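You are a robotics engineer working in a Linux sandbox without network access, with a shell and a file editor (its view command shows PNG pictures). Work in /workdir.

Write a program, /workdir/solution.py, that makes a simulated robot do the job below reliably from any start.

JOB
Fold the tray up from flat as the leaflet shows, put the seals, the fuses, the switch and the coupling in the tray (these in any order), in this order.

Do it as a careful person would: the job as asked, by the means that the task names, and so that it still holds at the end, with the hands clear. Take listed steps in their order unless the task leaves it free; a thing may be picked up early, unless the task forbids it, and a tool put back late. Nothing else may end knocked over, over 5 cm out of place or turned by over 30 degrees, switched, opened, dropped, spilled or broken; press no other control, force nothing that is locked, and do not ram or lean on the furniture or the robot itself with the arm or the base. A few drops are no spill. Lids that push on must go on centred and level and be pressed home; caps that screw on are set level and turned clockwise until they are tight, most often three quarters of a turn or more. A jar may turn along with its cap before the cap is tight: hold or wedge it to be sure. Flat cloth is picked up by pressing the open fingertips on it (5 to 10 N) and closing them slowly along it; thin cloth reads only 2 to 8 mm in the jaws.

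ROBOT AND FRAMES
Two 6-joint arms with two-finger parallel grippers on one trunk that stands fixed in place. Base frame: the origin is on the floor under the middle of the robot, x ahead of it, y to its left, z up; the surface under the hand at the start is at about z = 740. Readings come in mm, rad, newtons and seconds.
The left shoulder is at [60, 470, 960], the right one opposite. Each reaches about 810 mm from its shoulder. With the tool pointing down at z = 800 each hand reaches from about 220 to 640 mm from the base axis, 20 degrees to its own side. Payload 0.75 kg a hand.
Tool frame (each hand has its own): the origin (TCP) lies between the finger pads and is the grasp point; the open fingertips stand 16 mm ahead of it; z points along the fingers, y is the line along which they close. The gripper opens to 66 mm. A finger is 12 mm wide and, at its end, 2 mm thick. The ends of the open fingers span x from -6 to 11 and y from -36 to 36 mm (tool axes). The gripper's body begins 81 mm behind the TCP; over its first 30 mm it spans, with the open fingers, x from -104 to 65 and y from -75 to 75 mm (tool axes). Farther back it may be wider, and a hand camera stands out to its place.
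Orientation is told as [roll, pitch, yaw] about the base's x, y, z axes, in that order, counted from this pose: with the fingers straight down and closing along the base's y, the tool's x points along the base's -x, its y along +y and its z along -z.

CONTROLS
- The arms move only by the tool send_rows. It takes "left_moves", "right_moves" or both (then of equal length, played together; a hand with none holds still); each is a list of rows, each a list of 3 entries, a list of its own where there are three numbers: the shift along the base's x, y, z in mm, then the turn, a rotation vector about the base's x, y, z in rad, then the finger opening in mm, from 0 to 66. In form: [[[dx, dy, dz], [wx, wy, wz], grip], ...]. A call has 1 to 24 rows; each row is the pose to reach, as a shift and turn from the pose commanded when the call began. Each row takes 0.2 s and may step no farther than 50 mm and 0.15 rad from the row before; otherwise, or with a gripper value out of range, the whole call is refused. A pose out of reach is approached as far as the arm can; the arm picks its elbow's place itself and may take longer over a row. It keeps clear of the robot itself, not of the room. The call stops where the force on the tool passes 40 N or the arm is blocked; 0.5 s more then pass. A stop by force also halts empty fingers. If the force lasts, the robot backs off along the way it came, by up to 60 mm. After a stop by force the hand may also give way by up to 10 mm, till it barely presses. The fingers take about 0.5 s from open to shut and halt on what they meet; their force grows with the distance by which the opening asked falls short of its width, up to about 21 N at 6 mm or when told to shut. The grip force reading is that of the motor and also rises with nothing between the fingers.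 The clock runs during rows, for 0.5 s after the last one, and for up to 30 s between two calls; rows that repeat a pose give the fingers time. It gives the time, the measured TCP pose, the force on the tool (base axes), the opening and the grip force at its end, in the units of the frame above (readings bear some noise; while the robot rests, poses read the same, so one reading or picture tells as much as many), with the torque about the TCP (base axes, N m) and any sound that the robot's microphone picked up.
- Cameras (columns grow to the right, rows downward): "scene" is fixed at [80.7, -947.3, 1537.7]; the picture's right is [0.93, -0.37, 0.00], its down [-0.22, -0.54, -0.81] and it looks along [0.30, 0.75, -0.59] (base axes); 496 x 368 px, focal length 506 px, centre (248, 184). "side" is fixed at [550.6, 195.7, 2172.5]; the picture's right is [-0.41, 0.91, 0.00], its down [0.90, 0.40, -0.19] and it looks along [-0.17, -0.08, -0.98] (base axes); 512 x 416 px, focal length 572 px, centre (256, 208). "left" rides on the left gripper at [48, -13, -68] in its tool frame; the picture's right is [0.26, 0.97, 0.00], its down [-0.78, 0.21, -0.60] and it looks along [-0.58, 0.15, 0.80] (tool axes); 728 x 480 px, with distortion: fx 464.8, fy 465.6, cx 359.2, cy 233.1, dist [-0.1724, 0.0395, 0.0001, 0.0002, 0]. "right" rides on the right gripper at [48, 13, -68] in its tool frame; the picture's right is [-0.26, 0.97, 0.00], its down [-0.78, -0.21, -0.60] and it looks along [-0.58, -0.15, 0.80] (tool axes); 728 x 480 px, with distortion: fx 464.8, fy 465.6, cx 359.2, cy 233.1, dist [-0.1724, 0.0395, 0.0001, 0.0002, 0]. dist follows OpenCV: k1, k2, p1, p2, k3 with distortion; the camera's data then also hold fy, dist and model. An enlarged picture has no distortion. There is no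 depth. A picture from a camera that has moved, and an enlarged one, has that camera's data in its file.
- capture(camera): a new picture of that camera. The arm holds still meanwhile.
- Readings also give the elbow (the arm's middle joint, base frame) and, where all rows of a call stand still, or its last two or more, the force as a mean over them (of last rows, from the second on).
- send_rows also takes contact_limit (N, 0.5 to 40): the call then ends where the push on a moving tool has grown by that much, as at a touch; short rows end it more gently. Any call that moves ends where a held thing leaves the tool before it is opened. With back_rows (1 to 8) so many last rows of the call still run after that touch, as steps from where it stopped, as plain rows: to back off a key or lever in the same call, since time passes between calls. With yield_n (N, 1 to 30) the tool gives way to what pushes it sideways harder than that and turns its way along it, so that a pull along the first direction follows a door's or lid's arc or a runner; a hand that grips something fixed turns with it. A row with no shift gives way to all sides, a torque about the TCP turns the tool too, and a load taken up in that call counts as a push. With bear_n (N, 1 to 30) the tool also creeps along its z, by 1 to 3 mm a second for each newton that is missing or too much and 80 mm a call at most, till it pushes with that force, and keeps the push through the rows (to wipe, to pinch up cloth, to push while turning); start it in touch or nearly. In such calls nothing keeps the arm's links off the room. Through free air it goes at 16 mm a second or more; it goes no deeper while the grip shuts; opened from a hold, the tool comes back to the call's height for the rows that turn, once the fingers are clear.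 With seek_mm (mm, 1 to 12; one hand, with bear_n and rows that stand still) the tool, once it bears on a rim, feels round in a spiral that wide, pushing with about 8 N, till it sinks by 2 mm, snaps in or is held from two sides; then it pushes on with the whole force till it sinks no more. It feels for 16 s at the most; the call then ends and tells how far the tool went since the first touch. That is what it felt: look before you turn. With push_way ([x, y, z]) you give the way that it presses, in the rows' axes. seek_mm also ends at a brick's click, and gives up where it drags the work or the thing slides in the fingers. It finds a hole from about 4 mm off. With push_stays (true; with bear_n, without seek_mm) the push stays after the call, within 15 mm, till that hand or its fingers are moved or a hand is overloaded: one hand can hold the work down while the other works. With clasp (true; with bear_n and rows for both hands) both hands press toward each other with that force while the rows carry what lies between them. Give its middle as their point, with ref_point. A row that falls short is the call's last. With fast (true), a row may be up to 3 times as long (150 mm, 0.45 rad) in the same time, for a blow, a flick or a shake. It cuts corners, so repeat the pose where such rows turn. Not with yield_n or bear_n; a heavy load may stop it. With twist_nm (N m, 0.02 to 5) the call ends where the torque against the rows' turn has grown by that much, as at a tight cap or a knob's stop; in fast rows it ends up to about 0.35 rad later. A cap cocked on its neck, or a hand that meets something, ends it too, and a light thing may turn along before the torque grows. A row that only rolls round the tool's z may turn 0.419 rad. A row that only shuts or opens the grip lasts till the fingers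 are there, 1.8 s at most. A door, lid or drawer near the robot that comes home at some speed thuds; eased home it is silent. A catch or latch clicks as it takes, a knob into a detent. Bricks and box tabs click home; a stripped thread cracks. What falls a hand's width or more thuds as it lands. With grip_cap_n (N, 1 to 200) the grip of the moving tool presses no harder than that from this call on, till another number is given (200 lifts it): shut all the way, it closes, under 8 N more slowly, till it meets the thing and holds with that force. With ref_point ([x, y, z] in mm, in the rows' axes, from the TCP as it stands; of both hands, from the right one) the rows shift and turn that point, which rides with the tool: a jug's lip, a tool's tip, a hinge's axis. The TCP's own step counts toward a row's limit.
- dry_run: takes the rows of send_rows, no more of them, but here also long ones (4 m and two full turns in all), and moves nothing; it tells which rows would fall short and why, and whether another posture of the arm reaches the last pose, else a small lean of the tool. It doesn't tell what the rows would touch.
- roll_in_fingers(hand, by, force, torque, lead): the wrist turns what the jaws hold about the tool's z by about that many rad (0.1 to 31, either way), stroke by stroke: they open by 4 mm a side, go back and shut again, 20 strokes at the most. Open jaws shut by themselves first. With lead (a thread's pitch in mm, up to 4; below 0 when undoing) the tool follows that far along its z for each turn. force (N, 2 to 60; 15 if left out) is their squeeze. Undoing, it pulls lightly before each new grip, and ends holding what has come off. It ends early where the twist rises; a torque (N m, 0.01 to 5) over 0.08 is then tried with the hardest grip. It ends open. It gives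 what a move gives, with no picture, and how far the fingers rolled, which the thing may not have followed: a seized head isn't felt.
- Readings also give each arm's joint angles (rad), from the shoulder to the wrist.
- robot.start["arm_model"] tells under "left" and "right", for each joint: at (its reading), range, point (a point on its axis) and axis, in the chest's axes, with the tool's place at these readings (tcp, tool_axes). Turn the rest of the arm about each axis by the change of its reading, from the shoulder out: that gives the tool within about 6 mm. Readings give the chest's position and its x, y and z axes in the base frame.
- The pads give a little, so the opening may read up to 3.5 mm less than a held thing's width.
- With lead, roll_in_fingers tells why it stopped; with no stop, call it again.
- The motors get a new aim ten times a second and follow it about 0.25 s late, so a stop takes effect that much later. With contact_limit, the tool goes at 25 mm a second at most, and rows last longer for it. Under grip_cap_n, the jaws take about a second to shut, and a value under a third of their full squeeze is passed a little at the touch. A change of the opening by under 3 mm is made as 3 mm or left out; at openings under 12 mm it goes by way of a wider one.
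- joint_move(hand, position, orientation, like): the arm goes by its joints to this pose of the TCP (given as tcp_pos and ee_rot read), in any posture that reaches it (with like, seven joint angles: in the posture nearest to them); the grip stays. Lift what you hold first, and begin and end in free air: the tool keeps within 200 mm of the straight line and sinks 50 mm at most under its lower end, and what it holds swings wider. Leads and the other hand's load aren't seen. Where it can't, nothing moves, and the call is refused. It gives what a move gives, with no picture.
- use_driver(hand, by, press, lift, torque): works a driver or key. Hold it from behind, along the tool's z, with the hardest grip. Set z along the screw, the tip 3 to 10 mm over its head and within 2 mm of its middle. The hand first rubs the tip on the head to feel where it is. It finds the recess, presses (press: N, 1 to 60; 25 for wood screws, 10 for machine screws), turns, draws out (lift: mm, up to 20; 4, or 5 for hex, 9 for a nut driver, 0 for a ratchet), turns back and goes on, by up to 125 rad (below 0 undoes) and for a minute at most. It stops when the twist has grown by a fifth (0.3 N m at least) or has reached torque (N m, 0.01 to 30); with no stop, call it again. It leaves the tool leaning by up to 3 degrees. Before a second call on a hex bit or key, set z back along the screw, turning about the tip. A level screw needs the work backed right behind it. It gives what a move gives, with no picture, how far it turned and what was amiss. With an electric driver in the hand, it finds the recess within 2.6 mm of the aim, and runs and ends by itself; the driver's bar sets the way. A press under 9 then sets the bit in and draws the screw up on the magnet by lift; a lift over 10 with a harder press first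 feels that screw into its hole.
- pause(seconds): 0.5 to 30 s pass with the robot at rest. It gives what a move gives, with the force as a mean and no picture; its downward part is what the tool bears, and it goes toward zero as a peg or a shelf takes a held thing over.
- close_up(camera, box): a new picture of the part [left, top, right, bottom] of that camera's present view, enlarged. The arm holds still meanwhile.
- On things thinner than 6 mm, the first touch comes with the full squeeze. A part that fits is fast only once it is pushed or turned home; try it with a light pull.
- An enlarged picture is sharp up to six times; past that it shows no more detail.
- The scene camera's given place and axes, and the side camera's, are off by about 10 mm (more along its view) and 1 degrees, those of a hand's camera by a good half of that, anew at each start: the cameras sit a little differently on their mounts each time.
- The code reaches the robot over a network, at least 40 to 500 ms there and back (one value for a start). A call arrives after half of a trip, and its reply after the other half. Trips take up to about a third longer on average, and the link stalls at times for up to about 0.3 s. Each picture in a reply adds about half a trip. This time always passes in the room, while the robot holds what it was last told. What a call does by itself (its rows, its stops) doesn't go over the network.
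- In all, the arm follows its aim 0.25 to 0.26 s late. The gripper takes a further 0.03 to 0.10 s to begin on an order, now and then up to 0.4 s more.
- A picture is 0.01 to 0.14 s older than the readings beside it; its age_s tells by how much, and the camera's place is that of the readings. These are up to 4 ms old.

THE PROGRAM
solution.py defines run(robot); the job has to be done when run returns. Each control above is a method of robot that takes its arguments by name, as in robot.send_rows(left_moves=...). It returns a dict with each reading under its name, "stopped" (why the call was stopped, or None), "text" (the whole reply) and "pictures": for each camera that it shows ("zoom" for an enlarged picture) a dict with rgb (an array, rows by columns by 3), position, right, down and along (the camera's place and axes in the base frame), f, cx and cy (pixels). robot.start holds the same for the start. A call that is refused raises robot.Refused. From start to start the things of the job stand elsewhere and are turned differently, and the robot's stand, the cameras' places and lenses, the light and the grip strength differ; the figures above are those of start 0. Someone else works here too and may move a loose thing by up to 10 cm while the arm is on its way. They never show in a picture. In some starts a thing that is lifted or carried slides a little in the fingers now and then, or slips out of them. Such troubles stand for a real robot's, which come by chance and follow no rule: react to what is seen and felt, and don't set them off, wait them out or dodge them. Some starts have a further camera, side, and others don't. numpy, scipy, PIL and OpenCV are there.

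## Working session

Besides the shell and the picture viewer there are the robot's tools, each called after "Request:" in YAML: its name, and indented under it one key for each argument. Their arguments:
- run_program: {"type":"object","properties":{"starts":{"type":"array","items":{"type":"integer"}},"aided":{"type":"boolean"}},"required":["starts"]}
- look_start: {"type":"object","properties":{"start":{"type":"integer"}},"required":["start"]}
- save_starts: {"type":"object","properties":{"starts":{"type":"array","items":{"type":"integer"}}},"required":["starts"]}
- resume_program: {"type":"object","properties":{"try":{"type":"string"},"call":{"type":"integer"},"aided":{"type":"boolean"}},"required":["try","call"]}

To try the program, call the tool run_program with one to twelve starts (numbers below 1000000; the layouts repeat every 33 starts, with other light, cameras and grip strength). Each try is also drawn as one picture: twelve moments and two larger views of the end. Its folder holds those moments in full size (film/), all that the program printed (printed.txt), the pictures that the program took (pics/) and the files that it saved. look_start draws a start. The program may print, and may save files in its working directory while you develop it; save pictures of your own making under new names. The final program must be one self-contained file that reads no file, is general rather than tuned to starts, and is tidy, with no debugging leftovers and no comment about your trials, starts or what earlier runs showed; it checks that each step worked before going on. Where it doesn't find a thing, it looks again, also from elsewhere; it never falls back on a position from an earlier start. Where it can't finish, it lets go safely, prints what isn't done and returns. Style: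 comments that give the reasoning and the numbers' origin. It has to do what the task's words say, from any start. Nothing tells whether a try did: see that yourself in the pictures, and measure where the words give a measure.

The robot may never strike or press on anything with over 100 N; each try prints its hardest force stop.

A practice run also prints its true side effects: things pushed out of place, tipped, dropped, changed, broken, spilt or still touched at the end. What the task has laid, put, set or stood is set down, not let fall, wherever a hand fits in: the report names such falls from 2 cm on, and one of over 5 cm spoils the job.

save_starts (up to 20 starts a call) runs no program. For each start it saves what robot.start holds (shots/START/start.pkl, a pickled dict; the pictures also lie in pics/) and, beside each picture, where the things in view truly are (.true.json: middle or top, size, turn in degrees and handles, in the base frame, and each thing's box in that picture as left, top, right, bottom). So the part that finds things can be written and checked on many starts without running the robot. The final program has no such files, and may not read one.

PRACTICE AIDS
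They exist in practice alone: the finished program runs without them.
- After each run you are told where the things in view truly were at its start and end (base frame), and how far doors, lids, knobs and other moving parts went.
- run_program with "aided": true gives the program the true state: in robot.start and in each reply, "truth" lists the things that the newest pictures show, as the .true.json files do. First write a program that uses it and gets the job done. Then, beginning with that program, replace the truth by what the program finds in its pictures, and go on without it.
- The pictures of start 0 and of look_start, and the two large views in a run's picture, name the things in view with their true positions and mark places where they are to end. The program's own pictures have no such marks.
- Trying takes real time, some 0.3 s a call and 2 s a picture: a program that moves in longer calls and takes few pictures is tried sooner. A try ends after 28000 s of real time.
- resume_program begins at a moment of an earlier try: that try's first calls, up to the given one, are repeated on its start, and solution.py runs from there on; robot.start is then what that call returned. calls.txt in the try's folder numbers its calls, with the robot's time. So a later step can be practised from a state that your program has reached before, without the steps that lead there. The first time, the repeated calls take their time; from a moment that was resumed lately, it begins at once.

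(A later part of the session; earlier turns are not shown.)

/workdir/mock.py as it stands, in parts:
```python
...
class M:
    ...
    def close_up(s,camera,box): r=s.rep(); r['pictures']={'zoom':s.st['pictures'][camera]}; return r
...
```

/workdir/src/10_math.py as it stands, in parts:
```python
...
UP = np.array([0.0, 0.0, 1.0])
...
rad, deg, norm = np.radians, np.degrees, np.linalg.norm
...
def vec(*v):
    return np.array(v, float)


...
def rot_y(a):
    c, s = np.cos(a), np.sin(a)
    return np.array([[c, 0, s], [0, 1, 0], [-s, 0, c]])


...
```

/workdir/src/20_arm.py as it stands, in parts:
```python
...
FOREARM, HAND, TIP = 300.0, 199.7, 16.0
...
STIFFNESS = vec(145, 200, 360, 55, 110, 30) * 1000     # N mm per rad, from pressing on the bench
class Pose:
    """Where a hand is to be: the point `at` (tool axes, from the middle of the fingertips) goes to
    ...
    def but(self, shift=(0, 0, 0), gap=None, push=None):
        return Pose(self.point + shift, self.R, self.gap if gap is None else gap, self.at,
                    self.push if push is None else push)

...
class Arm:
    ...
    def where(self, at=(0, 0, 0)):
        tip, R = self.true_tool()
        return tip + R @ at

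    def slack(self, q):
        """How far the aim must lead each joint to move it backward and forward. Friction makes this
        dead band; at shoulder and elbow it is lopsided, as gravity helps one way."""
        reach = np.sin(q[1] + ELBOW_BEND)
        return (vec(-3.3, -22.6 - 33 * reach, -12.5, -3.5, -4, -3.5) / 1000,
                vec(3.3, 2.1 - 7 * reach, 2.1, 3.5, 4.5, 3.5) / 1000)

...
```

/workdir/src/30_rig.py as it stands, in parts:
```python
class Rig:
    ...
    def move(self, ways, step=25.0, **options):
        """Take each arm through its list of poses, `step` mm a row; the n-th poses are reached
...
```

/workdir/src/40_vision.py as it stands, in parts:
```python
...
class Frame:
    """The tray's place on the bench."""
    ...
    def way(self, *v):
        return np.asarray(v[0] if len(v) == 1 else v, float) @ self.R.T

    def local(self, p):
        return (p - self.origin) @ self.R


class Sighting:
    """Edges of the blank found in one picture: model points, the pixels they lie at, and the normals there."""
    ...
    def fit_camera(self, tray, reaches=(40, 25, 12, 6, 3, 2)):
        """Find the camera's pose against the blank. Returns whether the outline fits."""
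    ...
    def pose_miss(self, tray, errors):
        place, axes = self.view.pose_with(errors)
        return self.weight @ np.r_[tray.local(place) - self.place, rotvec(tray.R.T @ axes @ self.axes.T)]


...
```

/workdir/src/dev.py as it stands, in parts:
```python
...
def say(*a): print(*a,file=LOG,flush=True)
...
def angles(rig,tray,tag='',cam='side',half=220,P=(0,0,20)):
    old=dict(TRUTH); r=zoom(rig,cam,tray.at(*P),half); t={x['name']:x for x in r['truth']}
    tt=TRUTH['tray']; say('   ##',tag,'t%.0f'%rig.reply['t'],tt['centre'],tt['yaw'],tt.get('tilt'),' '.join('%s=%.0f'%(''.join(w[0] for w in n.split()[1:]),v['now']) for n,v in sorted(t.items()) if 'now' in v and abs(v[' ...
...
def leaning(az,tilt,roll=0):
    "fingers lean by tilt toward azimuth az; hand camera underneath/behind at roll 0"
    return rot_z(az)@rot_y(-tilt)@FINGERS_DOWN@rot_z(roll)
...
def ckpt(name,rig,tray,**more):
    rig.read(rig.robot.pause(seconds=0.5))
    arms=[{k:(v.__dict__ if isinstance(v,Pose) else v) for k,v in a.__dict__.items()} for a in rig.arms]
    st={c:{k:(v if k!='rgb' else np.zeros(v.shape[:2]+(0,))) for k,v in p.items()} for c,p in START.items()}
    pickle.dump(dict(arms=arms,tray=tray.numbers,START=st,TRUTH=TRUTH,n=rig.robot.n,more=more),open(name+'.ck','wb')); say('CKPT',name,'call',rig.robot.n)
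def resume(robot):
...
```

```bash
cd /workdir && cat src/30_rig.py src/40_vision.py src/dev.py; cat e.py; cat b.sh mock.py mont.py
```

```text
class Rig:
    """The robot, moved in true coordinates."""

    def __init__(self, robot):
        self.robot = robot
        self.left, self.right = self.arms = Arm("left"), Arm("right")
        self.heard = []
        self.read(robot.start)

    def read(self, reply):
        self.reply = reply
        for arm in self.arms:
            # The TCP reading is less noisy than the joints' own.
            R = Rotation.from_euler("xyz", reply[arm.name + "_ee_rot"]).as_matrix() @ FINGERS_DOWN
            joints = np.delete(reply[arm.name + "_joint angles"], 2)
            q = arm.inverse(vec(*reply[arm.name + "_tcp_pos"]), R)
            arm.q = q if q is not None and abs(q - joints).max() < 0.02 else joints
            arm.gap = reply[arm.name + "_finger_gap"]
            arm.force = vec(*reply[arm.name + "_wrist_force"])
        return reply

    def jump(self, arm, pose):
        """Move by the joints through free air. This also makes the motors' aim known exactly."""
        q = arm.joints_for(pose)
        if q is None:
            raise Failed(f"the {arm.name} hand can't reach {pose.tip.round()}")
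        p, R = arm.forward(q)
        self.read(self.robot.joint_move(hand=arm.name, position=p.tolist(), like=np.insert(q, 2, 0).tolist(),
                                        orientation=Rotation.from_matrix(R @ FINGERS_DOWN).as_euler("xyz").tolist()))
        self.resync(arm, q, pose.gap if arm.goal is None else arm.goal.gap)

    def resync(self, arm, aim, gap):
        """Go on from where the arm has truly got to."""
        arm.aim, arm.goal_q, arm.lag = aim, arm.q, np.clip(aim - arm.q, *arm.slack(arm.q))
        arm.goal = Pose(*arm.true_tool(), gap)

    def move(self, ways, step=25.0, **options):
        """Take each arm through its list of poses, `step` mm a row; the n-th poses are reached
        together. Returns why the robot stopped short, or None."""
        ways = {arm: way if isinstance(way, list) else [way] for arm, way in ways.items()}
        fine = {arm: [] for arm in ways}
        for i in range(max(map(len, ways.values()))):
            legs = {arm: (fine[arm][-1] if fine[arm] else arm.goal, way[min(i, len(way) - 1)])
                    for arm, way in ways.items()}
            # A turn counts as the arc that it makes 220 mm out, about the hand's length.
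            size = max(max(norm(b.tip - a.tip), 220 * norm(rotvec(b.R @ a.R.T))) for a, b in legs.values())
            n = max(1, int(np.ceil(size / step - 1e-6)))
            for arm, (a, b) in legs.items():
                fine[arm] += [a.toward(b, k / n) for k in range(1, n + 1)]
        return self.play({arm: arm.aims_along(poses) for arm, poses in fine.items()}, **options)

    def play(self, aims, **options):
        rows = []
        last = {arm: arm.aim for arm in aims}
        for i in range(len(next(iter(aims.values())))):
            parts = 1  # a row may step 50 mm and 0.15 rad at most
            for arm in aims:
                (p, R), (p2, R2) = arm.forward(last[arm]), arm.forward(aims[arm][i][0])
                parts = max(parts, int(max(norm(p2 - p) / 45, norm(rotvec(R2 @ R.T)) / 0.14)) + 1)
            rows += [{arm: (last[arm] + (aims[arm][i][0] - last[arm]) * k / parts, *aims[arm][i][1:]) for arm in aims}
                     for k in range(1, parts + 1)]
            last = {arm: aims[arm][i][0] for arm in aims}
        for i in range(0, len(rows), 24):
            batch, moves = rows[i:i + 24], {}
            for arm in aims:
                p0, R0 = arm.forward(arm.aim)
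                moves[arm.name + "_moves"] = [[(p - p0).tolist(), rotvec(R @ R0.T).tolist(), row[arm][1].gap]
                                              for row in batch for p, R in [arm.forward(row[arm][0])]]
            reply = self.read(self.robot.send_rows(**moves, **options))
            self.heard.append(reply["text"])
            for arm in aims:
                arm.aim, arm.goal, arm.goal_q, arm.lag = batch[-1][arm]
            if reply["stopped"]:
                for arm in aims:
                    self.resync(arm, arm.q, arm.goal.gap)
                return reply["stopped"]
        return None

    def settle(self, arm, within=0.7, tries=3, axes=(0, 1, 2)):
        """Nudge a hand in free air till it is where it was sent."""
        for _ in range(tries):
            if norm((arm.where(arm.goal.at) - arm.goal.point)[list(axes)]) < within:
                break
            miss = arm.goal_q - arm.q
            low, high = arm.slack(arm.q)
            # A joint that has to go on is led by what it lacks; one that has to go back crosses the band.
            lead = arm.aim - arm.q
            lag = np.where(miss > 0, np.maximum(lead, high), np.minimum(lead, low))
            lag = np.where(abs(miss) < 0.0008, arm.aim - arm.goal_q, lag)
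            self.play({arm: [(arm.goal_q + lag, arm.goal, arm.goal_q, lag)]})

    def look(self, camera):
        return View(self.robot.capture(camera=camera)["pictures"][camera], self, camera)


# ---------------------------------------------------------------- pictures

class View:
    """A picture with its camera. A hand camera's place follows from the arm's calibration."""

    def __init__(self, picture, rig, camera):
        self.data, self.rgb, self.camera = picture, picture["rgb"], camera
        self.place = vec(*picture["position"])
        self.axes = Rotation.from_matrix(np.column_stack([picture[k] for k in ("right", "down", "along")])).as_matrix()
        self.arm = next((arm for arm in rig.arms if arm.name == camera), None)
        if self.arm:
            self.q = self.arm.q
            p, R = self.arm.forward(self.q)
            self.mount = R.T @ (self.place - p) - TIP * UP, R.T @ self.axes
            self.place, self.axes = self.pose_with(self.arm.errors)

    def pose_with(self, errors):
        tip, R = self.arm.true_tool(self.q, errors)
        return tip + R @ (self.mount[0] + errors[6:9]), R @ turn(errors[9:12]) @ self.mount[1]

    def pixels(self, points, place=None, axes=None):
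        """Pixels of points in the base frame (far off the picture for those behind the camera)."""
        d = self.data
        c = (points - (self.place if place is None else place)) @ (self.axes if axes is None else axes)
        depth = np.maximum(c[..., 2], 1e-3)
        x, y = c[..., 0] / depth, c[..., 1] / depth
        if "dist" in d:
            k, r = d["dist"], np.minimum(x * x + y * y, 1.6)
            f = 1 + k[0] * r + k[1] * r * r + k[4] * r ** 3
            x, y = x * f + 2 * k[2] * x * y + k[3] * (r + 2 * x * x), y * f + k[2] * (r + 2 * y * y) + 2 * k[3] * x * y
        return np.stack([d["cx"] + d["f"] * x, d["cy"] + d.get("fy", d["f"]) * y], -1)

    def rays(self, pixels):
        d = self.data
        K = np.array([[d["f"], 0, d["cx"]], [0, d.get("fy", d["f"]), d["cy"]], [0, 0, 1]])
        xy = cv2.undistortPoints(np.asarray(pixels, float).reshape(-1, 1, 2), K, vec(*d.get("dist", [0] * 5)))[:, 0]
        return np.c_[xy, np.ones(len(xy))] @ self.axes.T

    def on_plane(self, pixels, z):
        rays = self.rays(pixels)
        return self.place + rays * ((z - self.place[2]) / rays[:, 2:])


# ---------------------------------------------------------------- the blank

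# Tray frame: origin on the bench under the middle of the floor, y along the tray, x across it, away
# from the robot. Sizes are measured in rectified pictures of the flat blank.
CARD = 3.0
HALF_WIDTH, HALF_LENGTH, WALL = 66.5, 108.2, 53.0
OUTLINE = [(119.3, 0), (119.3, 105.5), (117.3, 105.5), (114.8, 142.3), (101.6, 167.4), (73.5, 167.4), (69.8, 163.5),
           (68, 162), (64, 162), (61, 219), (48, 219), (46, 222), (24, 222), (22, 219), (0, 219)]
SLOT = [(21.1, 99.7), (21.1, 104.4), (48.7, 104.4), (48.7, 99.7)]


def blank_edges():
    """Points on the flat blank's top edges: place, outward normal, and whether it is a fine cut."""
    lines = [(OUTLINE[i], OUTLINE[i + 1], 0) for i in (0, 2, 3, 4, 8, 9, 13)]
    lines += [(SLOT[i], SLOT[(i + 1) % 4], 1) for i in range(4)]
    lines += [((69.8, 160), (69.8, 108), 1), ((68, 116), (68, 160), 1)]
    rows = []
    for mirror in ((1, 1), (1, -1), (-1, 1), (-1, -1)):
        for a, b, fine in lines:
            a, d = vec(*a), vec(*b) - a
            n = max(1, int(norm(d) / 3))
            rows += [[*(a + d * (i + 0.5) / n) * mirror, CARD, *unit([d[1], -d[0]]) * mirror, 0, fine] for i in range(n)]
    rows = np.array(rows)
    return rows[:, :3], rows[:, 3:6], rows[:, 6] > 0


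EDGE_POINTS, EDGE_NORMALS, EDGE_FINE = blank_edges()


class Frame:
    """The tray's place on the bench."""

    def __init__(self, x, y, yaw):
        self.numbers, self.yaw = vec(x, y, yaw), yaw
        self.origin, self.R = vec(x, y, TABLE), rot_z(yaw)

    def at(self, *p):
        return self.origin + np.asarray(p[0] if len(p) == 1 else p, float) @ self.R.T

    def way(self, *v):
        return np.asarray(v[0] if len(v) == 1 else v, float) @ self.R.T

    def local(self, p):
        return (p - self.origin) @ self.R


class Sighting:
    """Edges of the blank found in one picture: model points, the pixels they lie at, and the normals there."""

    def __init__(self, view):
        self.view = view
        rgb = view.rgb.astype(np.float32)
        # Red less blue is high on the card's face, and low on the bench and on the card's dark cut edges.
        self.brown = cv2.GaussianBlur(rgb[..., 0] - rgb[..., 2], (0, 0), 0.7)
        self.level = np.percentile(self.brown, 97)
        light = rgb.max(-1)
        dark = (light < 0.42 * np.percentile(light, 80)) & (self.brown < 0.3 * self.level)
        self.hidden = cv2.dilate(cv2.morphologyEx(dark.astype(np.uint8), cv2.MORPH_OPEN, np.ones((15, 15))), np.ones((11, 11)))

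    def search(self, tray, place, axes, reach):
        use = ~EDGE_FINE if reach > 10 else np.ones(len(EDGE_FINE), bool)
        points, normals = EDGE_POINTS[use], EDGE_NORMALS[use]
        uv, beside, out = (self.view.pixels(tray.at(points + d), place, axes) for d in (0, np.cross(UP, normals), normals))
        h, w = self.brown.shape
        ok = (uv > 4).all(1) & (uv < (w - 4, h - 4)).all(1)
        points, uv, n, out = points[ok], uv[ok], (beside - uv)[ok, ::-1] * (1, -1), (out - uv)[ok]
        n *= (np.sign((n * out).sum(1)) / norm(n, axis=1))[:, None]
        s = np.arange(-reach - 1, reach + 1.01, 0.5)
        line = uv[:, None] + s[:, None] * n[:, None] - 0.5
        profile = map_coordinates(self.brown, [line[..., 1], line[..., 0]], order=1, mode="nearest")
        fall, s = profile[:, :-4] - profile[:, 4:], s[2:-2]
        i, r = np.clip(fall.argmax(1), 1, len(s) - 2), np.arange(len(uv))
        a, b, c = fall[r, i - 1], fall[r, i], fall[r, i + 1]
        found = uv + (s[i] + 0.5 * np.clip((a - c) / np.minimum(a - 2 * b + c, -1e-6) / 2, -1, 1))[:, None] * n
        cell = np.clip(found.astype(int), 0, (w - 1, h - 1))
        ok = (b > 0.18 * self.level) & (self.hidden[cell[:, 1], cell[:, 0]] == 0)
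        self.points, self.found, self.normals = points[ok], found[ok], n[ok]

    def misses(self, tray, place, axes):
        return ((self.view.pixels(tray.at(self.points), place, axes) - self.found) * self.normals).sum(1)

    def fit_camera(self, tray, reaches=(40, 25, 12, 6, 3, 2)):
        """Find the camera's pose against the blank. Returns whether the outline fits."""
        place, axes = self.view.place, self.view.axes
        x = np.zeros(6)
        for reach in reaches:
            self.search(tray, place + x[:3], turn(x[3:]) @ axes, reach)
            if len(self.points) < 25:
                return False
            prior = max(1, reach / 4) / vec(20, 20, 20, 0.08, 0.08, 0.08)
            fit = least_squares(lambda x: np.r_[self.misses(tray, place + x[:3], turn(x[3:]) @ axes), x * prior], x,
                                loss="cauchy", f_scale=max(0.4, reach / 6), x_scale=[1, 1, 1, 0.005, 0.005, 0.005])
            x = fit.x
        # The camera's pose in the tray's frame, and a weight that tells how well each part of it is known.
        self.place, self.axes = tray.local(place + x[:3]), tray.R.T @ turn(x[3:]) @ axes
        J = fit.jac[:-6] @ np.kron(np.eye(2), tray.R)
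        floor = np.diag(vec(0.3, 0.3, 0.3, 0.0015, 0.0015, 0.0015) ** 2)
        self.weight = np.linalg.cholesky(np.linalg.inv(np.linalg.inv(J.T @ J + np.diag(prior ** 2) / 100) + floor)).T
        self.miss = np.median(abs(fit.fun[:-6]))
        return self.miss < 0.45

    def pose_miss(self, tray, errors):
        place, axes = self.view.pose_with(errors)
        return self.weight @ np.r_[tray.local(place) - self.place, rotvec(tray.R.T @ axes @ self.axes.T)]


# What the task says of the errors: joints some degrees, camera mounts about 6 mm and 0.6 degrees.
ERROR_SIZES = vec(0.02, 0.01, 0.01, 0.05, 0.03, 0.03, 6, 6, 6, 0.012, 0.012, 0.012, 1.5, 1.5, 1.5, 0.003, 0.003, 0.003)


def calibrate(rig, sightings, tray):
    """Fit both arms' errors and the blank's place to hand-camera sightings of the blank at rest."""
    def misses(x):
        errors = dict(zip(rig.arms, x[3:].reshape(2, 18) * ERROR_SIZES))
        frame = Frame(*tray.numbers + x[:3] * (10, 10, 0.05))
        return np.concatenate([s.pose_miss(frame, errors[s.view.arm]) for s in sightings] + [x[:3] / 3, x[3:]])
    fit = least_squares(misses, np.r_[0, 0, 0, rig.left.errors / ERROR_SIZES, rig.right.errors / ERROR_SIZES],
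                        loss="soft_l1", f_scale=2)
    rig.left.errors, rig.right.errors = fit.x[3:].reshape(2, 18) * ERROR_SIZES
    return Frame(*tray.numbers + fit.x[:3] * (10, 10, 0.05)), np.sqrt(np.mean(fit.fun[:6 * len(sightings)] ** 2))


import pickle
np.set_printoptions(precision=1,suppress=True,linewidth=170)
LOG=open('log.txt','w')
def say(*a): print(*a,file=LOG,flush=True)
TRUTH={}
def truth_of(r):
    for t in r.get('truth',[]) or []: TRUTH[t['name']]=t
def true_tray():
    t=TRUTH; c=t['tray']['centre']; return Frame(c[0],c[1],wrap(rad(t['tray']['yaw']+90),np.pi))
def zoom(rig,c,P,half):
    v=View(START[c],rig,c); u,w=v.pixels(P); k=half*v.data['f']/((P-v.place)@v.axes[:,2]); H,W=v.rgb.shape[:2]
    r=rig.robot.close_up(camera=c,box=[int(x) for x in(max(0,u-k*W/H),max(0,w-k),min(W,u+k*W/H),min(H,w+k))]); truth_of(r); return r
def angles(rig,tray,tag='',cam='side',half=220,P=(0,0,20)):
    old=dict(TRUTH); r=zoom(rig,cam,tray.at(*P),half); t={x['name']:x for x in r['truth']}
    tt=TRUTH['tray']; say('   ##',tag,'t%.0f'%rig.reply['t'],tt['centre'],tt['yaw'],tt.get('tilt'),' '.join('%s=%.0f'%(''.join(w[0] for w in n.split()[1:]),v['now']) for n,v in sorted(t.items()) if 'now' in v and abs(v['now'])>.4))
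def tell(rig,arm,tray,tag=''):
    g=arm.goal; say('  ',tag,arm.name[0],'at',tray.local(arm.where(g.at)),'want',tray.local(g.point),'F',tray.R.T@arm.force,'gap',arm.gap,rig.reply['stopped'] or '',[l for l in rig.reply['text'].split('\n') if 'sound' in l or 'click' in l] or '')
def leaning(az,tilt,roll=0):
    "fingers lean by tilt toward azimuth az; hand camera underneath/behind at roll 0"
    return rot_z(az)@rot_y(-tilt)@FINGERS_DOWN@rot_z(roll)
def boot(robot):
    global START
    robot=Counter(robot,0); START=robot.start['pictures']; truth_of(robot.start); rig=Rig(robot); tray=true_tray()
    for arm in rig.arms: rig.jump(arm,Pose((310,330*arm.side,930),leaning(-.5*arm.side,0),66))
    S=[]
    for arm in rig.arms:
        s=arm.side
        for az,tilt,roll,h in((1.0,.1,.6,150),(1.5,.45,0,110),(.3,.3,-.8,130),(1.0,.5,0,90),(1.2,0,-.4,120)):
            R=leaning(-az*s,tilt,roll*s); d=R@vec(-.3,0,.95); p=tray.at(0,s*110,0)+d*h/d[2]; p[0]=max(p[0],290)
            rig.move({arm:Pose(p,R,66)},30); sg=Sighting(rig.look(arm.name)); ok=sg.fit_camera(tray)
            if ok: S.append(sg)
            else: say('no fit')
        rig.move({arm:Pose((310,330*s,900),leaning(-.5*s,0),66)},30)
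    tray,rms=calibrate(rig,S,tray); say('cal',tray.numbers*(1,1,57.3),rms,true_tray().numbers*(1,1,57.3))
    for arm in rig.arms: say(arm.errors/ERROR_SIZES); rig.resync(arm,arm.aim,66)
    return rig,tray

class Counter:
    def __init__(s,r,n): s.r=r; s.n=n; s.start=r.start; s.Refused=r.Refused
    def __getattr__(s,k):
        f=getattr(s.r,k)
        def g(**kw):
            s.n+=1; r=f(**kw); truth_of(r)
            if k=='capture' and not hasattr(s,'k'): s.k=1; say('capture keys',list(r),r['text'][:200])
            return r
        return g
def ckpt(name,rig,tray,**more):
    rig.read(rig.robot.pause(seconds=0.5))
    arms=[{k:(v.__dict__ if isinstance(v,Pose) else v) for k,v in a.__dict__.items()} for a in rig.arms]
    st={c:{k:(v if k!='rgb' else np.zeros(v.shape[:2]+(0,))) for k,v in p.items()} for c,p in START.items()}
    pickle.dump(dict(arms=arms,tray=tray.numbers,START=st,TRUTH=TRUTH,n=rig.robot.n,more=more),open(name+'.ck','wb')); say('CKPT',name,'call',rig.robot.n)
def resume(robot):
    global START
    import base64
    d=pickle.loads(base64.b64decode(CK)); rig=Rig(Counter(robot,d['n'])); START=d['START']; TRUTH.update(d['TRUTH'])
    for a,s in zip(rig.arms,d['arms']):
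        a.__dict__.update(s); g=Pose((0,0,0),np.eye(3)); g.__dict__.update(s['goal']); a.goal=g
    rig.read(robot.start); rig.more=d['more']
    return rig,Frame(*d['tray'])
def run(robot):
    rig,tray=resume(robot); L,R=rig.arms
    h=Pose(tray.at(-35,-55,3),leaning(tray.yaw+1.45,.5),0,(8,0,0))
    rig.move({R:h.but((0,0,60))}); rig.move({R:h.but((0,0,6))},10); rig.move({R:[h,h.but(push=(0,0,-20))]},3); tell(rig,R,tray,'hold')
    Rt=tray.R@rot_y(.12)@leaning(-np.pi/2,.5)
    gap=50; at=(8,gap/2*np.sign(Rt[0,1]),0)
    def P(a,r,f=0):
        u=vec(np.cos(rad(a)),0,np.sin(rad(a)))
        return Pose(tray.at(vec(66.5,50,1.5)+r*u),Rt,gap,at,tray.way(-f*u))
    def look(t=''):
        tell(rig,L,tray,t); angles(rig,tray,'','scene',130,(30,0,30))
    rig.move({L:[P(0,62).but((0,0,70)),P(0,62).but((0,0,10))]}); rig.move({L:P(0,60).but((0,0,-1))},3); tell(rig,L,tray,'down')
    rig.move({L:[P(0,53).but((0,0,-1)),P(0,53,7).but((0,0,-1))]},2); look('push')
    for a0,a1 in((0,20),(20,45)):
        rig.move({L:[P(a,53,7) for a in range(a0+5,a1+1,5)]},3); look(a1)
    rig.move({L:[P(45,53),P(35,62),P(10,62)]},5); look('let go')
    for a in (90,120,150,170):
        b=max(10,(a-60)*.5)
        rig.move({L:[P(b,64),P(b,44)]+[P(x,44) for x in np.arange(b+10,a,10)]+[P(a,44)]},6); look(a)
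        rig.move({L:[P(x,44) for x in np.arange(a-10,(a-35)*.55,-10)]},8); look('let go')
        rig.move({L:P((a-35)*.55,64)})
    rig.read(rig.robot.pause(seconds=30)); look('30s')
    rig.move({L:L.goal.but((0,50,100)),R:R.goal.but((0,0,100),push=(0,0,0))})
    rig.move({R:R.goal.but((0,-200,50))}); angles(rig,tray)
    if 'MOCK' in globals(): return
    out=[]; cam=START['side']['position']
    for k in range(2):
        p=vec(520,260,980); d=unit(p-cam); z=unit(vec(.8,-.6,0)-d*(d@vec(.8,-.6,0))); Rr=tool_axes(z,d)@rot_z(k*np.pi/2)
        r=rig.read(rig.robot.joint_move(hand='left',position=p.tolist(),orientation=Rotation.from_matrix(Rr@FINGERS_DOWN).as_euler('xyz').tolist()))
        r=zoom(rig,'side',p-z*85,135); out.append((r['pictures']['zoom'],L.true_tool(),L.gap))
    pickle.dump(out,open('grip.pkl','wb'))
# usage: sh b.sh [checkpoint file]  -> solution.py = src + dev + e.py
cd /workdir; cat src/[0-9]*.py src/dev.py e.py > solution.py
if [ -n "$1" ]; then echo "CK='$(base64 -w0 $1)'" >> solution.py; fi
python3 -m py_compile solution.py
"""Kinematic stand-in, only to check reach and syntax of solution.py offline. usage: mock.py [start]"""
import sys,os,runpy,pickle,base64,numpy as np,time
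os.makedirs('/tmp/mk',exist_ok=True); os.chdir('/tmp/mk')
G=runpy.run_path('/workdir/solution.py'); g=G['run'].__globals__
from scipy.spatial.transform import Rotation as Rot
class M:
    class Refused(Exception): pass
    def __init__(s):
        s.st=pickle.load(open('/workdir/shots/%s/start.pkl'%(sys.argv[1] if len(sys.argv)>1 else 28),'rb')); s.arms={h:g['Arm'](h) for h in('left','right')}; s.t=0; s.n=0
        s.P={h:(np.array(s.st[h+'_tcp_pos']),Rot.from_euler('xyz',s.st[h+'_ee_rot']).as_matrix()@g['FINGERS_DOWN']) for h in s.arms}; s.g={h:66 for h in s.arms}
        if 'CK' in g:
            d=pickle.loads(base64.b64decode(g['CK']))
            for h,a in zip(s.arms,d['arms']): s.P[h]=s.arms[h].forward(a['aim'])
        s.start=s.rep(); s.start['pictures']=s.st['pictures']
    def rep(s):
        r=dict(stopped=None,text='',t=s.t,truth=[]); s.n+=1
        for h,(p,R) in s.P.items():
            q=s.arms[h].inverse(p,R)
            r.update({h+'_tcp_pos':p.tolist(),h+'_ee_rot':Rot.from_matrix(R@g['FINGERS_DOWN']).as_euler('xyz').tolist(),h+'_joint angles':np.insert(q,2,0).tolist(),h+'_finger_gap':s.g[h],h+'_wrist_force':[0,0,0],h+'_torque':[0,0,0]})
        return r
    def send_rows(s,**k):
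        for h in s.arms:
            rows=k.get(h+'_moves')
            if rows:
                pp,RR=np.zeros(3),np.eye(3)
                for d,w,gap in rows:
                    R=g['turn'](w)
                    assert np.linalg.norm(d-pp)<=50 and np.linalg.norm(g['rotvec'](R@RR.T))<=.15 and 0<=gap<=66,'row refused'
                    pp,RR=np.array(d),R
                s.P[h]=(s.P[h][0]+pp,RR@s.P[h][1]); s.g[h]=gap; n=len(rows)
        s.t+=.2*n+.8; return s.rep()
    def joint_move(s,hand,position,orientation,like=None): s.P[hand]=(np.array(position),Rot.from_euler('xyz',orientation).as_matrix()@g['FINGERS_DOWN']); return s.rep()
    def pause(s,seconds): return s.rep()
    def capture(s,camera): r=s.rep(); r['pictures']=s.st['pictures']; return r
    def close_up(s,camera,box): r=s.rep(); r['pictures']={'zoom':s.st['pictures'][camera]}; return r
g['MOCK']=True
m=M(); G['run'](m); print('mock ok: calls',m.n,'t %.0f'%m.t)
import sys,cv2,numpy as np,glob
# usage: mont.py cols width file...
c=int(sys.argv[1]);w=int(sys.argv[2]);fs=sys.argv[3:]
ims=[]
for f in fs:
    im=cv2.imread(f); h=int(im.shape[0]*w/im.shape[1]); im=cv2.resize(im,(w,h),interpolation=cv2.INTER_AREA)
    im=(255*(im/255.)**0.75).astype(np.uint8)
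    cv2.putText(im,f.split('/')[-1][:-4],(3,14),0,0.5,(0,255,255),1); ims.append(im)
H=max(i.shape[0] for i in ims);r=(len(ims)+c-1)//c
W=np.zeros((H*r,w*c,3),np.uint8)
for k,im in enumerate(ims): W[(k//c)*H:(k//c)*H+im.shape[0],(k%c)*w:(k%c+1)*w]=im
cv2.imwrite('/workdir/my/a.png',W)
```

View /workdir/start0/pics/000_scene.png

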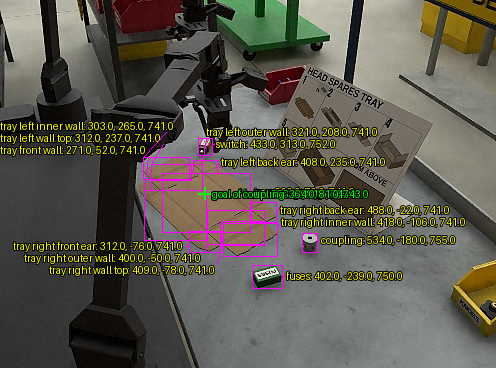

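```bash
cd /workdir && ls runs runs/013* runs/013*/pics my; cat runs/013*/log.txt; cat runs/012*/log.txt; cat shots/28/pics/000_side.true.json | head -c 6000
```

```text
my:
a.png
blank.png
f000.png
f005.png
f010.png
f015.png
f020.png
f025.png
f030.png
f035.png
f040.png
f045.png
f050.png
f055.png
f060.png
f065.png
f070.png
f075.png
f080.png
f085.png
f090.png
f095.png
f100.png
f105.png
f110.png
f115.png
f120.png
f125.png
f130.png
f135.png
fits.pkl
m_scene.png
m_side.png

runs:
003_start7
004_start28
005_start28
006_start26
007_start13
007_start7
008_start28
009_start28
010_start28
011_start28
012_start28
013_start28

runs/013_start28:
calls.txt
film
film.png
log.txt
pics
printed.txt
solution.py

runs/013_start28/pics:
042_zoom.json
042_zoom.png
045_zoom.json
045_zoom.png
047_zoom.json
047_zoom.png
050_zoom.json
050_zoom.png
053_zoom.json
053_zoom.png
055_zoom.json
055_zoom.png
059_zoom.json
059_zoom.png
061_zoom.json
061_zoom.png
066_zoom.json
066_zoom.png
068_zoom.json
068_zoom.png
074_zoom.json
074_zoom.png
076_zoom.json
076_zoom.png
081_zoom.json
081_zoom.png
084_zoom.json
084_zoom.png
   hold r at [-36.7 -55.2   3.3] want [-35. -55.   3.] F [ 3.3  1.3 24.1] gap 0.0  
   down l at [126.7  50.3   0.6] want [126.5  50.    0.5] F [ 1.9 -0.2  6.1] gap 51.7  
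   push l at [119.1  50.3   0.6] want [119.5  50.    0.5] F [17.3 -4.5  5.9] gap 49.6  
   ##  t53 [336.0, 2.0, 741.0] -93.0 0 
   20 l at [101.7  46.4   9. ] want [116.3  50.   19.6] F [ 14.3 -11.1  -8. ] gap 49.0  
   ##  t56 [333.0, 3.0, 741.0] -92.0 0 
   45 l at [91.4 50.5 25.2] want [104.  50.  39.] F [ 15.9 -10.7  -6.7] gap 49.0  
   ##  t59 [333.0, 3.0, 741.0] -92.0 0 
   let go l at [126.9  50.5  11.6] want [127.6  50.   12.3] F [-13.6  10.4   3.9] gap 49.0  
   ##  t62 [333.0, 3.0, 741.0] -92.0 0 
   90 l at [66.3 49.9 45.6] want [66.5 50.  45.5] F [ 13.9 -10.8  -5.8] gap 49.0  
   ##  t67 [333.0, 3.0, 741.0] -92.0 0 
   let go l at [99.4 51.4 28.9] want [100.2  50.   29.8] F [-13.6   9.6   3.2] gap 49.0  
   ##  t70 [333.0, 3.0, 741.0] -92.0 0 
   120 l at [44.5 50.  40.4] want [44.5 50.  39.6] F [ 13.1 -10.3  -6.2] gap 49.0  
   ##  t76 [333.0, 3.0, 741.0] -92.0 0 
   let go l at [93.7 51.4 33.8] want [94.8 50.  35.2] F [-13.3   9.4   3. ] gap 49.0  
   ##  t79 [333.0, 3.0, 741.0] -92.0 0 
   150 l at [28.1 50.2 23.8] want [28.4 50.  23.5] F [ 3.7 -1.2  5. ] gap 49.0  
   ##  t87 [333.0, 3.0, 741.0] -92.0 0 
   let go l at [80.  51.  41.5] want [81.5 50.  42.8] F [-12.4   9.6   2. ] gap 49.0  
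   ##  t90 [333.0, 3.0, 741.0] -92.0 0 
   170 l at [22.7 50.2  9.3] want [23.2 50.   9.1] F [ 4.  -1.7  4.7] gap 49.0  
   ##  t98 [333.0, 3.0, 741.0] -92.0 0 
   let go l at [73.6 51.5 44.2] want [74.1 50.  44.8] F [-13.8   9.6   2.6] gap 49.0  
   ##  t101 [333.0, 3.0, 741.0] -92.0 0 
   30s l at [87.8 49.7 72.6] want [83.9 50.  63.1] F [ 0.9 -0.4 -3.3] gap 49.0  
   ##  t133 [333.0, 3.0, 741.0] -92.0 0 
   ##  t138 [330.0, -2.0, 741.0] -92.0 0 
   hold r at [ -2.1 -59.5   5. ] want [  0. -60.   3.] F [ 2.2  5.5 23.9] gap 0.0  
   down l at [  0.8 229.    1.1] want [ -0.  230.    0.5] F [-11.8   6.6   7.4] gap 40.1  
   edge l at [  0.2 219.4   1.3] want [  0.  219.    0.5] F [-9.   5.8  4.7] gap 40.1  
   ##  t52 [336.0, 2.0, 741.0] -93.0 0 
   push l at [  0.8 218.2   1.1] want [  0.  219.    0.5] F [-3.6  9.7 -4.6] gap 41.1  
   ##  t54 [336.0, 2.0, 741.0] -93.0 0 
    l at [  1.2 218.1   8.7] want [  0. 217.   8.] F [-1.   7.8 -9.5] gap 40.8  
   ##  t56 [336.0, 2.0, 741.0] -93.0 0 liw=2 low=2 lwt=2
    l at [  1.6 216.   20.9] want [  0. 213.  20.] F [-1.1  9.1 -7.5] gap 41.1  
   ##  t58 [336.0, 2.0, 741.0] -93.0 0 liw=7 low=4 lwt=7
    l at [  1.4 207.7  34.4] want [ -0. 200.  35.] F [-2.4  8.7 -6.2] gap 40.8  
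   ##  t61 [336.0, 2.0, 741.0] -93.0 0 liw=16 lwt=22
    l at [  2.8 169.5  53.1] want [  0. 170.  45.] F [-8.3  8.6 15.4] gap 39.4  
   ##  t65 [337.0, 1.0, 741.0] -94.0 0 liw=82 lwt=6
    l at [  1.7 140.5  47. ] want [ -0. 140.  45.] F [-9.2  8.5  4.7] gap 39.8  
   ##  t68 [337.0, 1.0, 741.0] -94.0 0 liw=108 lwt=15
    l at [ -0.9 111.   43.6] want [ -0. 110.  45.] F [-10.2   8.7   3.1] gap 40.1  
   ##  t72 [337.0, 1.0, 741.0] -94.0 0 liw=58 low=1 lwt=7
    l at [-0.6 80.7 39.2] want [ 0. 80. 40.] F [-10.6   9.7   4.2] gap 40.1  
   ##  t75 [337.0, 1.0, 741.0] -94.0 0 liw=58 low=1 lwt=7
    l at [ 4.2 64.  30.8] want [-0. 60. 30.] F [-12.9  19.4   7.1] gap 40.1  
   ##  t78 [337.0, 1.0, 741.0] -94.0 0 liw=58 low=1 lwt=7
   back l at [  0.6 239.7  45.5] want [  0. 240.  45.] F [10.4 -6.  -8. ] gap 40.1  
   ##  t84 [337.0, 1.0, 741.0] -94.0 0 liw=44 lwt=5
{"time_s": 0.0, "things": [{"name": "tray", "centre": [336.0, 2.0, 741.0], "size": [216.0, 133.0, 3.0], "yaw": -93.0, "tilt": 0, "foot_top_z": [740.0, 743.0], "box": [172, 157, 256, 250]}, {"name": "seals", "centre": [235.0, 368.0, 751.0], "size": [70.0, 45.0, 22.0], "yaw": 68.0, "tilt": 0, "foot_top_z": [740.0, 762.0], "box": [167, 334, 195, 370]}, {"name": "tray inside", "top": [340.0, 1.0, 743.0], "size": [172.0, 106.0], "yaw": -93.0}, {"name": "fuses", "centre": [249.0, -272.0, 750.0], "size": [55.0, 34.0, 20.0], "yaw": 147.0, "tilt": 0, "foot_top_z": [740.0, 760.0], "box": [278, 117, 299, 141]}, {"name": "switch", "centre": [467.0, 201.0, 752.0], "size": [73.0, 30.0, 24.0], "yaw": -29.0, "tilt": 0, "foot_top_z": [740.0, 764.0]}, {"name": "coupling", "centre": [213.0, -202.0, 755.0], "size": [34.0, 34.0, 30.0], "yaw": -114.0, "tilt": 0, "foot_top_z": [740.0, 770.0], "box": [283, 147, 296, 163]}, {"name": "tray right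 front ear", "centre": [237.0, -127.0, 741.0], "handles": [[239.0, -153.0, 741.0]], "moves": "turns", "axis": [-1.0, 0.06, 0.0], "pivot": [236.0, -98.0, 741.0], "now": 0.0, "shut_open": [90.0, 0.0], "box": [256, 163, 278, 190]}, {"name": "tray right outer wall", "centre": [328.0, -133.0, 741.0], "moves": "turns", "axis": [-1.0, 0.06, 0.0], "pivot": [330.0, -107.0, 741.0], "now": 0.0, "shut_open": [90.0, 0.0], "box": [225, 142, 266, 180]}, {"name": "tray left outer wall", "centre": [344.0, 136.0, 741.0], "moves": "turns", "axis": [1.0, -0.06, 0.0], "pivot": [342.0, 110.0, 741.0], "now": 0.0, "shut_open": [90.0, 0.0], "box": [163, 229, 213, 269]}, {"name": "tray left wall top", "centre": [345.0, 166.0, 741.0], "moves": "turns", "axis": [1.0, -0.06, 0.0], "pivot": [345.0, 163.0, 741.0], "now": 0.0, "shut_open": [90.0, 0.0], "box": [174, 251, 201, 269]}, {"name": "tray left inner wall", "centre": [347.0, 195.0, 741.0], "handles": [[348.0, 214.0, 741.0]], "moves": "turns", "axis": [1.0, -0.06, 0.0], "pivot": [346.0, 169.0, 741.0], "now": 0.0, "shut_open": [90.0, 0.0], "box": [174, 254, 200, 287]}, {"name": "tray front wall", "centre": [243.0, 7.0, 741.0], "moves": "turns", "axis": [0.06, 1.0, 0.0], "pivot": [270.0, 5.0, 741.0], "now": 0.0, "shut_open": [90.0, 0.0], "box": [214, 181, 273, 259]}, {"name": "tray right wall top", "centre": [326.0, -163.0, 741.0], "moves": "turns", "axis": [-1.0, 0.06, 0.0], "pivot": [327.0, -159.0, 741.0], "now": 0.0, "shut_open": [90.0, 0.0], "box": [225, 140, 266, 163]}, {"name": "tray left front ear", "centre": [252.0, 141.0, 741.0], "handles": [[258.0, 166.0, 741.0]], "moves": "turns", "axis": [1.0, -0.06, 0.0], "pivot": [248.0, 112.0, 741.0], "now": 0.0, "shut_open": [90.0, 0.0], "box": [203, 250, 231, 277]}, {"name": "tray right inner wall",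 "centre": [325.0, -192.0, 741.0], "handles": [[324.0, -210.0, 741.0]], "moves": "turns", "axis": [-1.0, 0.06, 0.0], "pivot": [326.0, -166.0, 741.0], "now": 0.0, "shut_open": [90.0, 0.0], "box": [226, 128, 274, 161]}, {"name": "tray left back ear", "centre": [435.0, 130.0, 741.0], "handles": [[433.0, 156.0, 741.0]], "moves": "turns", "axis": [1.0, -0.06, 0.0], "pivot": [436.0, 101.0, 741.0], "now": 0.0, "shut_open": [90.0, 0.0]}]}
```

```bash
cd /workdir && python3 mont.py 3 520 shots/28/pics/000_side.png shots/26/pics/000_side.png shots/5/pics/000_side.png shots/28/pics/000_scene.png shots/26/pics/000_scene.png shots/5/pics/000_scene.png; python3 - <<'E'
import pickle,numpy as np
np.set_printoptions(precision=2,suppress=True)
for s in (28,26,5):
    st=pickle.load(open(f'shots/{s}/start.pkl','rb'))
    for c in('side','scene'):
        p=st['pictures'][c]; print(s,c,p['position'],p['along'],p['f'],p['rgb'].shape)
print(st.keys()); print(st['text'][:1500])
E
```

```text
28 side [ 120.3  174.4 1722. ] [ 0.11 -0.21 -0.97] 382.0 (416, 512, 3)
28 scene [ 820.5   31.6 1523.1] [-0.63 -0.01 -0.78] 437.5 (368, 496, 3)
26 side [ -46.5 -130.  1774. ] [ 0.31  0.08 -0.95] 440.3 (416, 512, 3)
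26 scene [ 902.5  258.8 1586.8] [-0.59 -0.25 -0.77] 460.0 (368, 496, 3)
5 side [  13.9 -252.  2073.3] [ 0.33  0.07 -0.94] 571.5 (416, 512, 3)
5 scene [-356.1 -854.4 1582.5] [ 0.6   0.55 -0.58] 505.5 (368, 496, 3)
dict_keys(['stopped', 'text', 't', 'left_tcp_pos', 'left_ee_rot', 'left_wrist_force', 'left_torque', 'left_finger_gap', 'left_finger_force', 'left_joint angles', 'left_elbow', 'right_tcp_pos', 'right_ee_rot', 'right_wrist_force', 'right_torque', 'right_finger_gap', 'right_finger_force', 'right_joint angles', 'right_elbow', 'chest position', 'chest axes', 'pictures', 'arm_model'])
t: 0.0
left_tcp_pos: [352.2, 33.3, 991.1]
left_ee_rot: [0.012, 0.009, -0.002]
left_wrist_force: [-1.0, 2.1, -0.5]
left_torque: [-0.08, -0.1, -0.03]
left_finger_gap: 65.9
left_finger_force: 0.1
left_joint angles: [0.981, 0.654, 0.0, 0.82, 0.0, 1.682, 0.979]
left_elbow: [187.8, 279.1, 1162.1]
right_tcp_pos: [384.1, -275.1, 984.0]
right_ee_rot: [-0.005, 0.009, -0.003]
right_wrist_force: [-0.2, -0.4, -0.3]
right_torque: [-0.01, 0.01, 0.05]
right_finger_gap: 65.9
right_finger_force: 0.0
right_joint angles: [0.541, 0.098, 0.0, 1.705, 0.0, 1.349, 0.545]
right_elbow: [136.1, -424.1, 1252.9]
chest position: [0.0, 0.0, 960.0]
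chest axes: [[1.0, -0.0002, 0.0], [0.0002, 1.0, 0.0], [0.0, 0.0, 1.0]]
```

View /workdir/my/a.png

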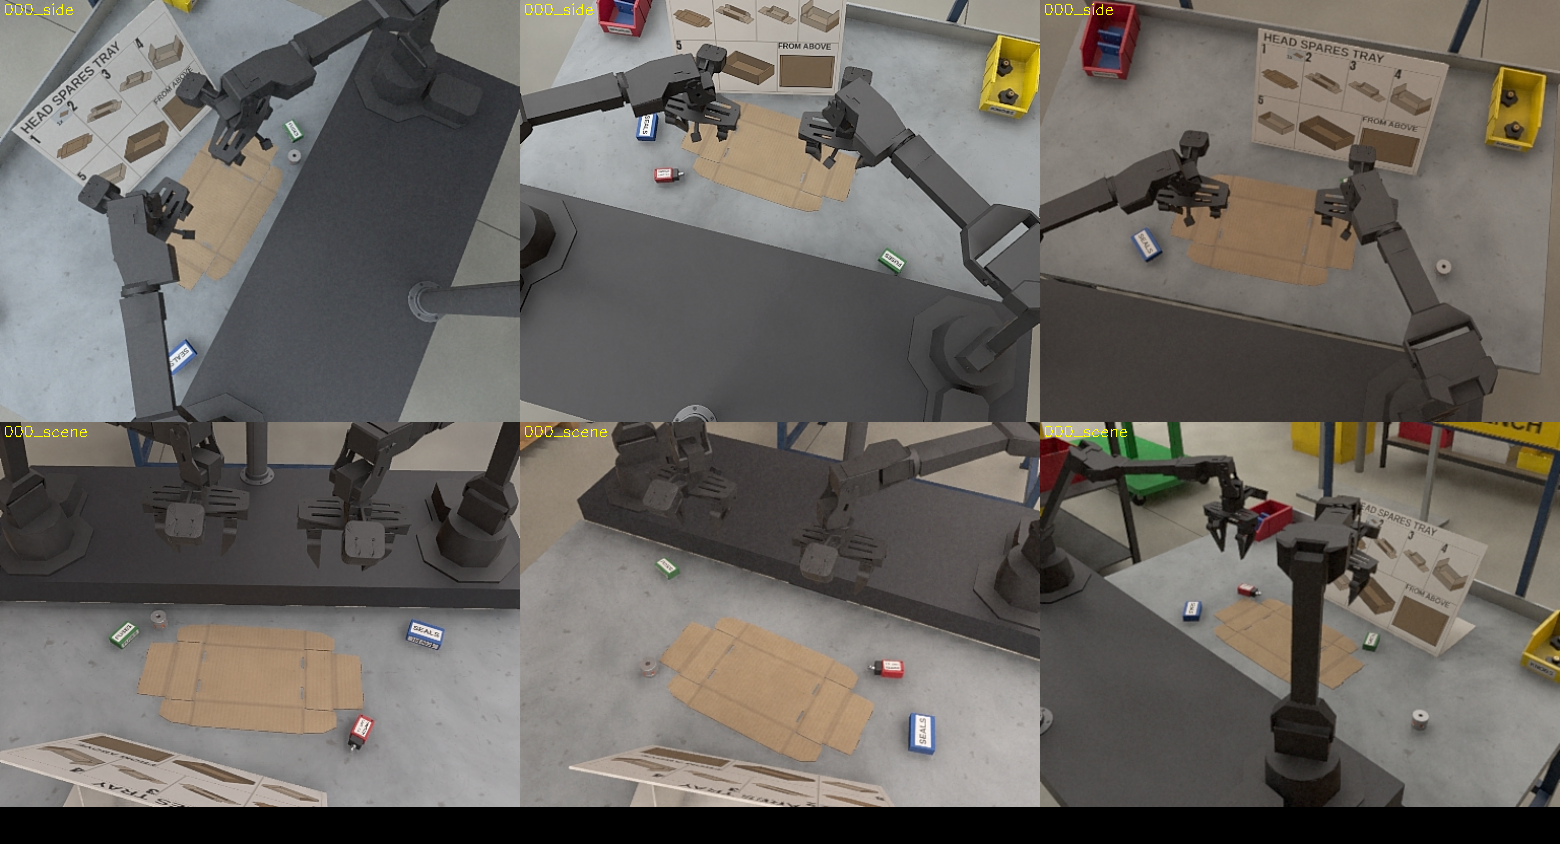

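```bash
cd /workdir && python3 - <<'E'
import pickle,numpy as np
np.set_printoptions(precision=0,suppress=True)
def ray(s,c,u,v,z):
    p=pickle.load(open(f'shots/{s}/start.pkl','rb'))['pictures'][c]; k=p['rgb'].shape[1]/520
    d=np.array(p['right'])*(u*k-p['cx'])/p['f']+np.array(p['down'])*(v*k-p['cy'])/p['f']+np.array(p['along'])
    P=np.array(p['position']); return [ (P+d*(zz-P[2])/d[2])[0] for zz in z]
z=[740,780,800,820,833,850]
for a in [(28,'side',340,85),(28,'side',200,365),(26,'side',100,208),(26,'side',400,285),(5,'side',50,288),(5,'side',350,346),(28,'scene',260,583-422),(28,'scene',260,605-422)]:
    print(a,np.array(ray(*a,z)))
E
```

```text
(28, 'side', 340, 85) [198. 195. 193. 191. 190. 189.]
(28, 'side', 200, 365) [185. 182. 181. 180. 179. 178.]
(26, 'side', 100, 208) [210. 200. 195. 190. 187. 182.]
(26, 'side', 400, 285) [201. 192. 187. 182. 179. 175.]
(5, 'side', 50, 288) [195. 190. 187. 184. 183. 180.]
(5, 'side', 350, 346) [207. 201. 198. 195. 193. 191.]
(28, 'scene', 260, 161) [ 94. 131. 150. 168. 180. 196.]
(28, 'scene', 260, 183) [161. 195. 212. 228. 239. 254.]
```

```bash
cd /workdir
cat >> src/dev.py <<'E'
def felt(arm):
    "force that the hand puts on things, from how far the joints lie behind their aims"
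    q=arm.q; lo,hi=arm.slack(q); tau=(arm.aim-q-(lo+hi)/2)*STIFFNESS; w=1/((hi-lo)/2*STIFFNESS)
    pts=np.array([p+R@(arm.goal.at+TIP*UP) for p,R in map(arm.forward,q+np.vstack([np.zeros(6),1e-5*np.eye(6)]))]); J=(pts[1:]-pts[0])/1e-5
    return np.linalg.lstsq(J*w[:,None],tau*w,rcond=None)[0]
def tell(rig,arm,tray,tag=''):
    g=arm.goal; say('  ',tag,arm.name[0],'at',tray.local(arm.where(g.at)),'want',tray.local(g.point),'felt',tray.R.T@felt(arm),'F',tray.R.T@arm.force,'gap',arm.gap,rig.reply['stopped'] or '',[l for l in rig.reply['text'].split('\n') if 'sound' in l or 'click' in l] or '')
def relocate(rig,tray,arms=None):
    S=[]
    for arm in arms or rig.arms:
        s=arm.side; R=leaning(-1.3*s,.35,0); d=R@vec(-.3,0,.95); p=tray.at(0,s*100,0)+d*120/d[2]
        rig.move({arm:Pose(p,R,66)},30); sg=Sighting(rig.look(arm.name))
        if sg.fit_camera(tray): S.append(sg)
        else: say('no fit')
        rig.move({arm:arm.goal.but((0,s*100,0))},30)
    f=least_squares(lambda x:np.concatenate([s.pose_miss(Frame(*x),s.view.arm.errors) for s in S]),tray.numbers,x_scale=[1,1,.01])
    say('relocated',f.x*(1,1,57.3),np.sqrt(np.mean(f.fun**2))); return Frame(*f.x)
E
cat > e.py <<'E'
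def run(robot):
    rig,tray=resume(robot); L,R=rig.arms
    def hold(t,arm,x=0,y=70): return Pose(t.at(x,y*arm.side,3),leaning(t.yaw-1.45*arm.side,.35),0,(8,0,0))
    rig.move({a:hold(tray,a).but((0,0,60)) for a in rig.arms}); rig.move({a:hold(tray,a).but((0,0,6)) for a in rig.arms},10)
    rig.move({a:[hold(tray,a),hold(tray,a).but(push=(0,0,-6))] for a in rig.arms},3)
    for a in rig.arms: tell(rig,a,tray,'press')
    new=Frame(390,0,0)
    rig.move({a:hold(new,a).but(push=(0,0,-6)) for a in rig.arms},8)
    for a in rig.arms: tell(rig,a,new,'dragged')
    angles(rig,new,'dragged','scene',260)
    rig.move({a:[hold(new,a),hold(new,a).but((0,0,15))] for a in rig.arms},4); rig.move({a:hold(new,a).but((0,a.side*130,100)) for a in rig.arms})
    tray=relocate(rig,new); angles(rig,tray,'','scene',260)
    h=Pose(tray.at(-20,-60,3),leaning(tray.yaw+1.45,.5),0,(8,0,0))
    rig.move({R:h.but((0,0,60))}); rig.move({R:h.but((0,0,6))},10); rig.move({R:[h,h.but(push=(0,0,-20))]},3); tell(rig,R,tray,'hold')
    ckpt('held',rig,tray)
    gap=50; side=-1
    for lam,N,y in((.2,8,60),):
        Rt=tray.R@rot_y(lam*side)@leaning(-np.pi/2,0)
        at=(3,gap/2*np.sign(Rt[0,1])*side,0)
        def P(a,r,f=0):
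            u=vec(side*np.cos(rad(a)),0,np.sin(rad(a)))
            return Pose(tray.at(vec(66.5*side,y,.5)+r*u),Rt,gap,at,tray.way(-f*u))
        def look(t=''):
            tell(rig,L,tray,t); angles(rig,tray,'','scene',110,(side*90,20,20))
        rig.move({L:[P(0,60).but((0,0,70)),P(0,60).but((0,0,10))]}); rig.move({L:P(0,58).but((0,0,-.5))},3); tell(rig,L,tray,'down')
        rig.move({L:[P(0,53).but((0,0,-.5)),P(0,53,N).but((0,0,-.5))]},2); look('push')
        rig.robot.close_up(camera='left',box=[180,160,540,400])
        for a in (3,6,10,15,20,30,40):
            rig.move({L:P(a,53,N)},3); look(a)
            if a in(3,10): rig.robot.close_up(camera='left',box=[180,160,540,400])
        rig.move({L:[P(40,53),P(30,62),P(10,62)]},5); look('let go')
E
sh b.sh runs/009_start28/cal.ck && python3 mock.py 28 2>&1 | tail -5
```

```text
mock ok: calls 42 t 43
```

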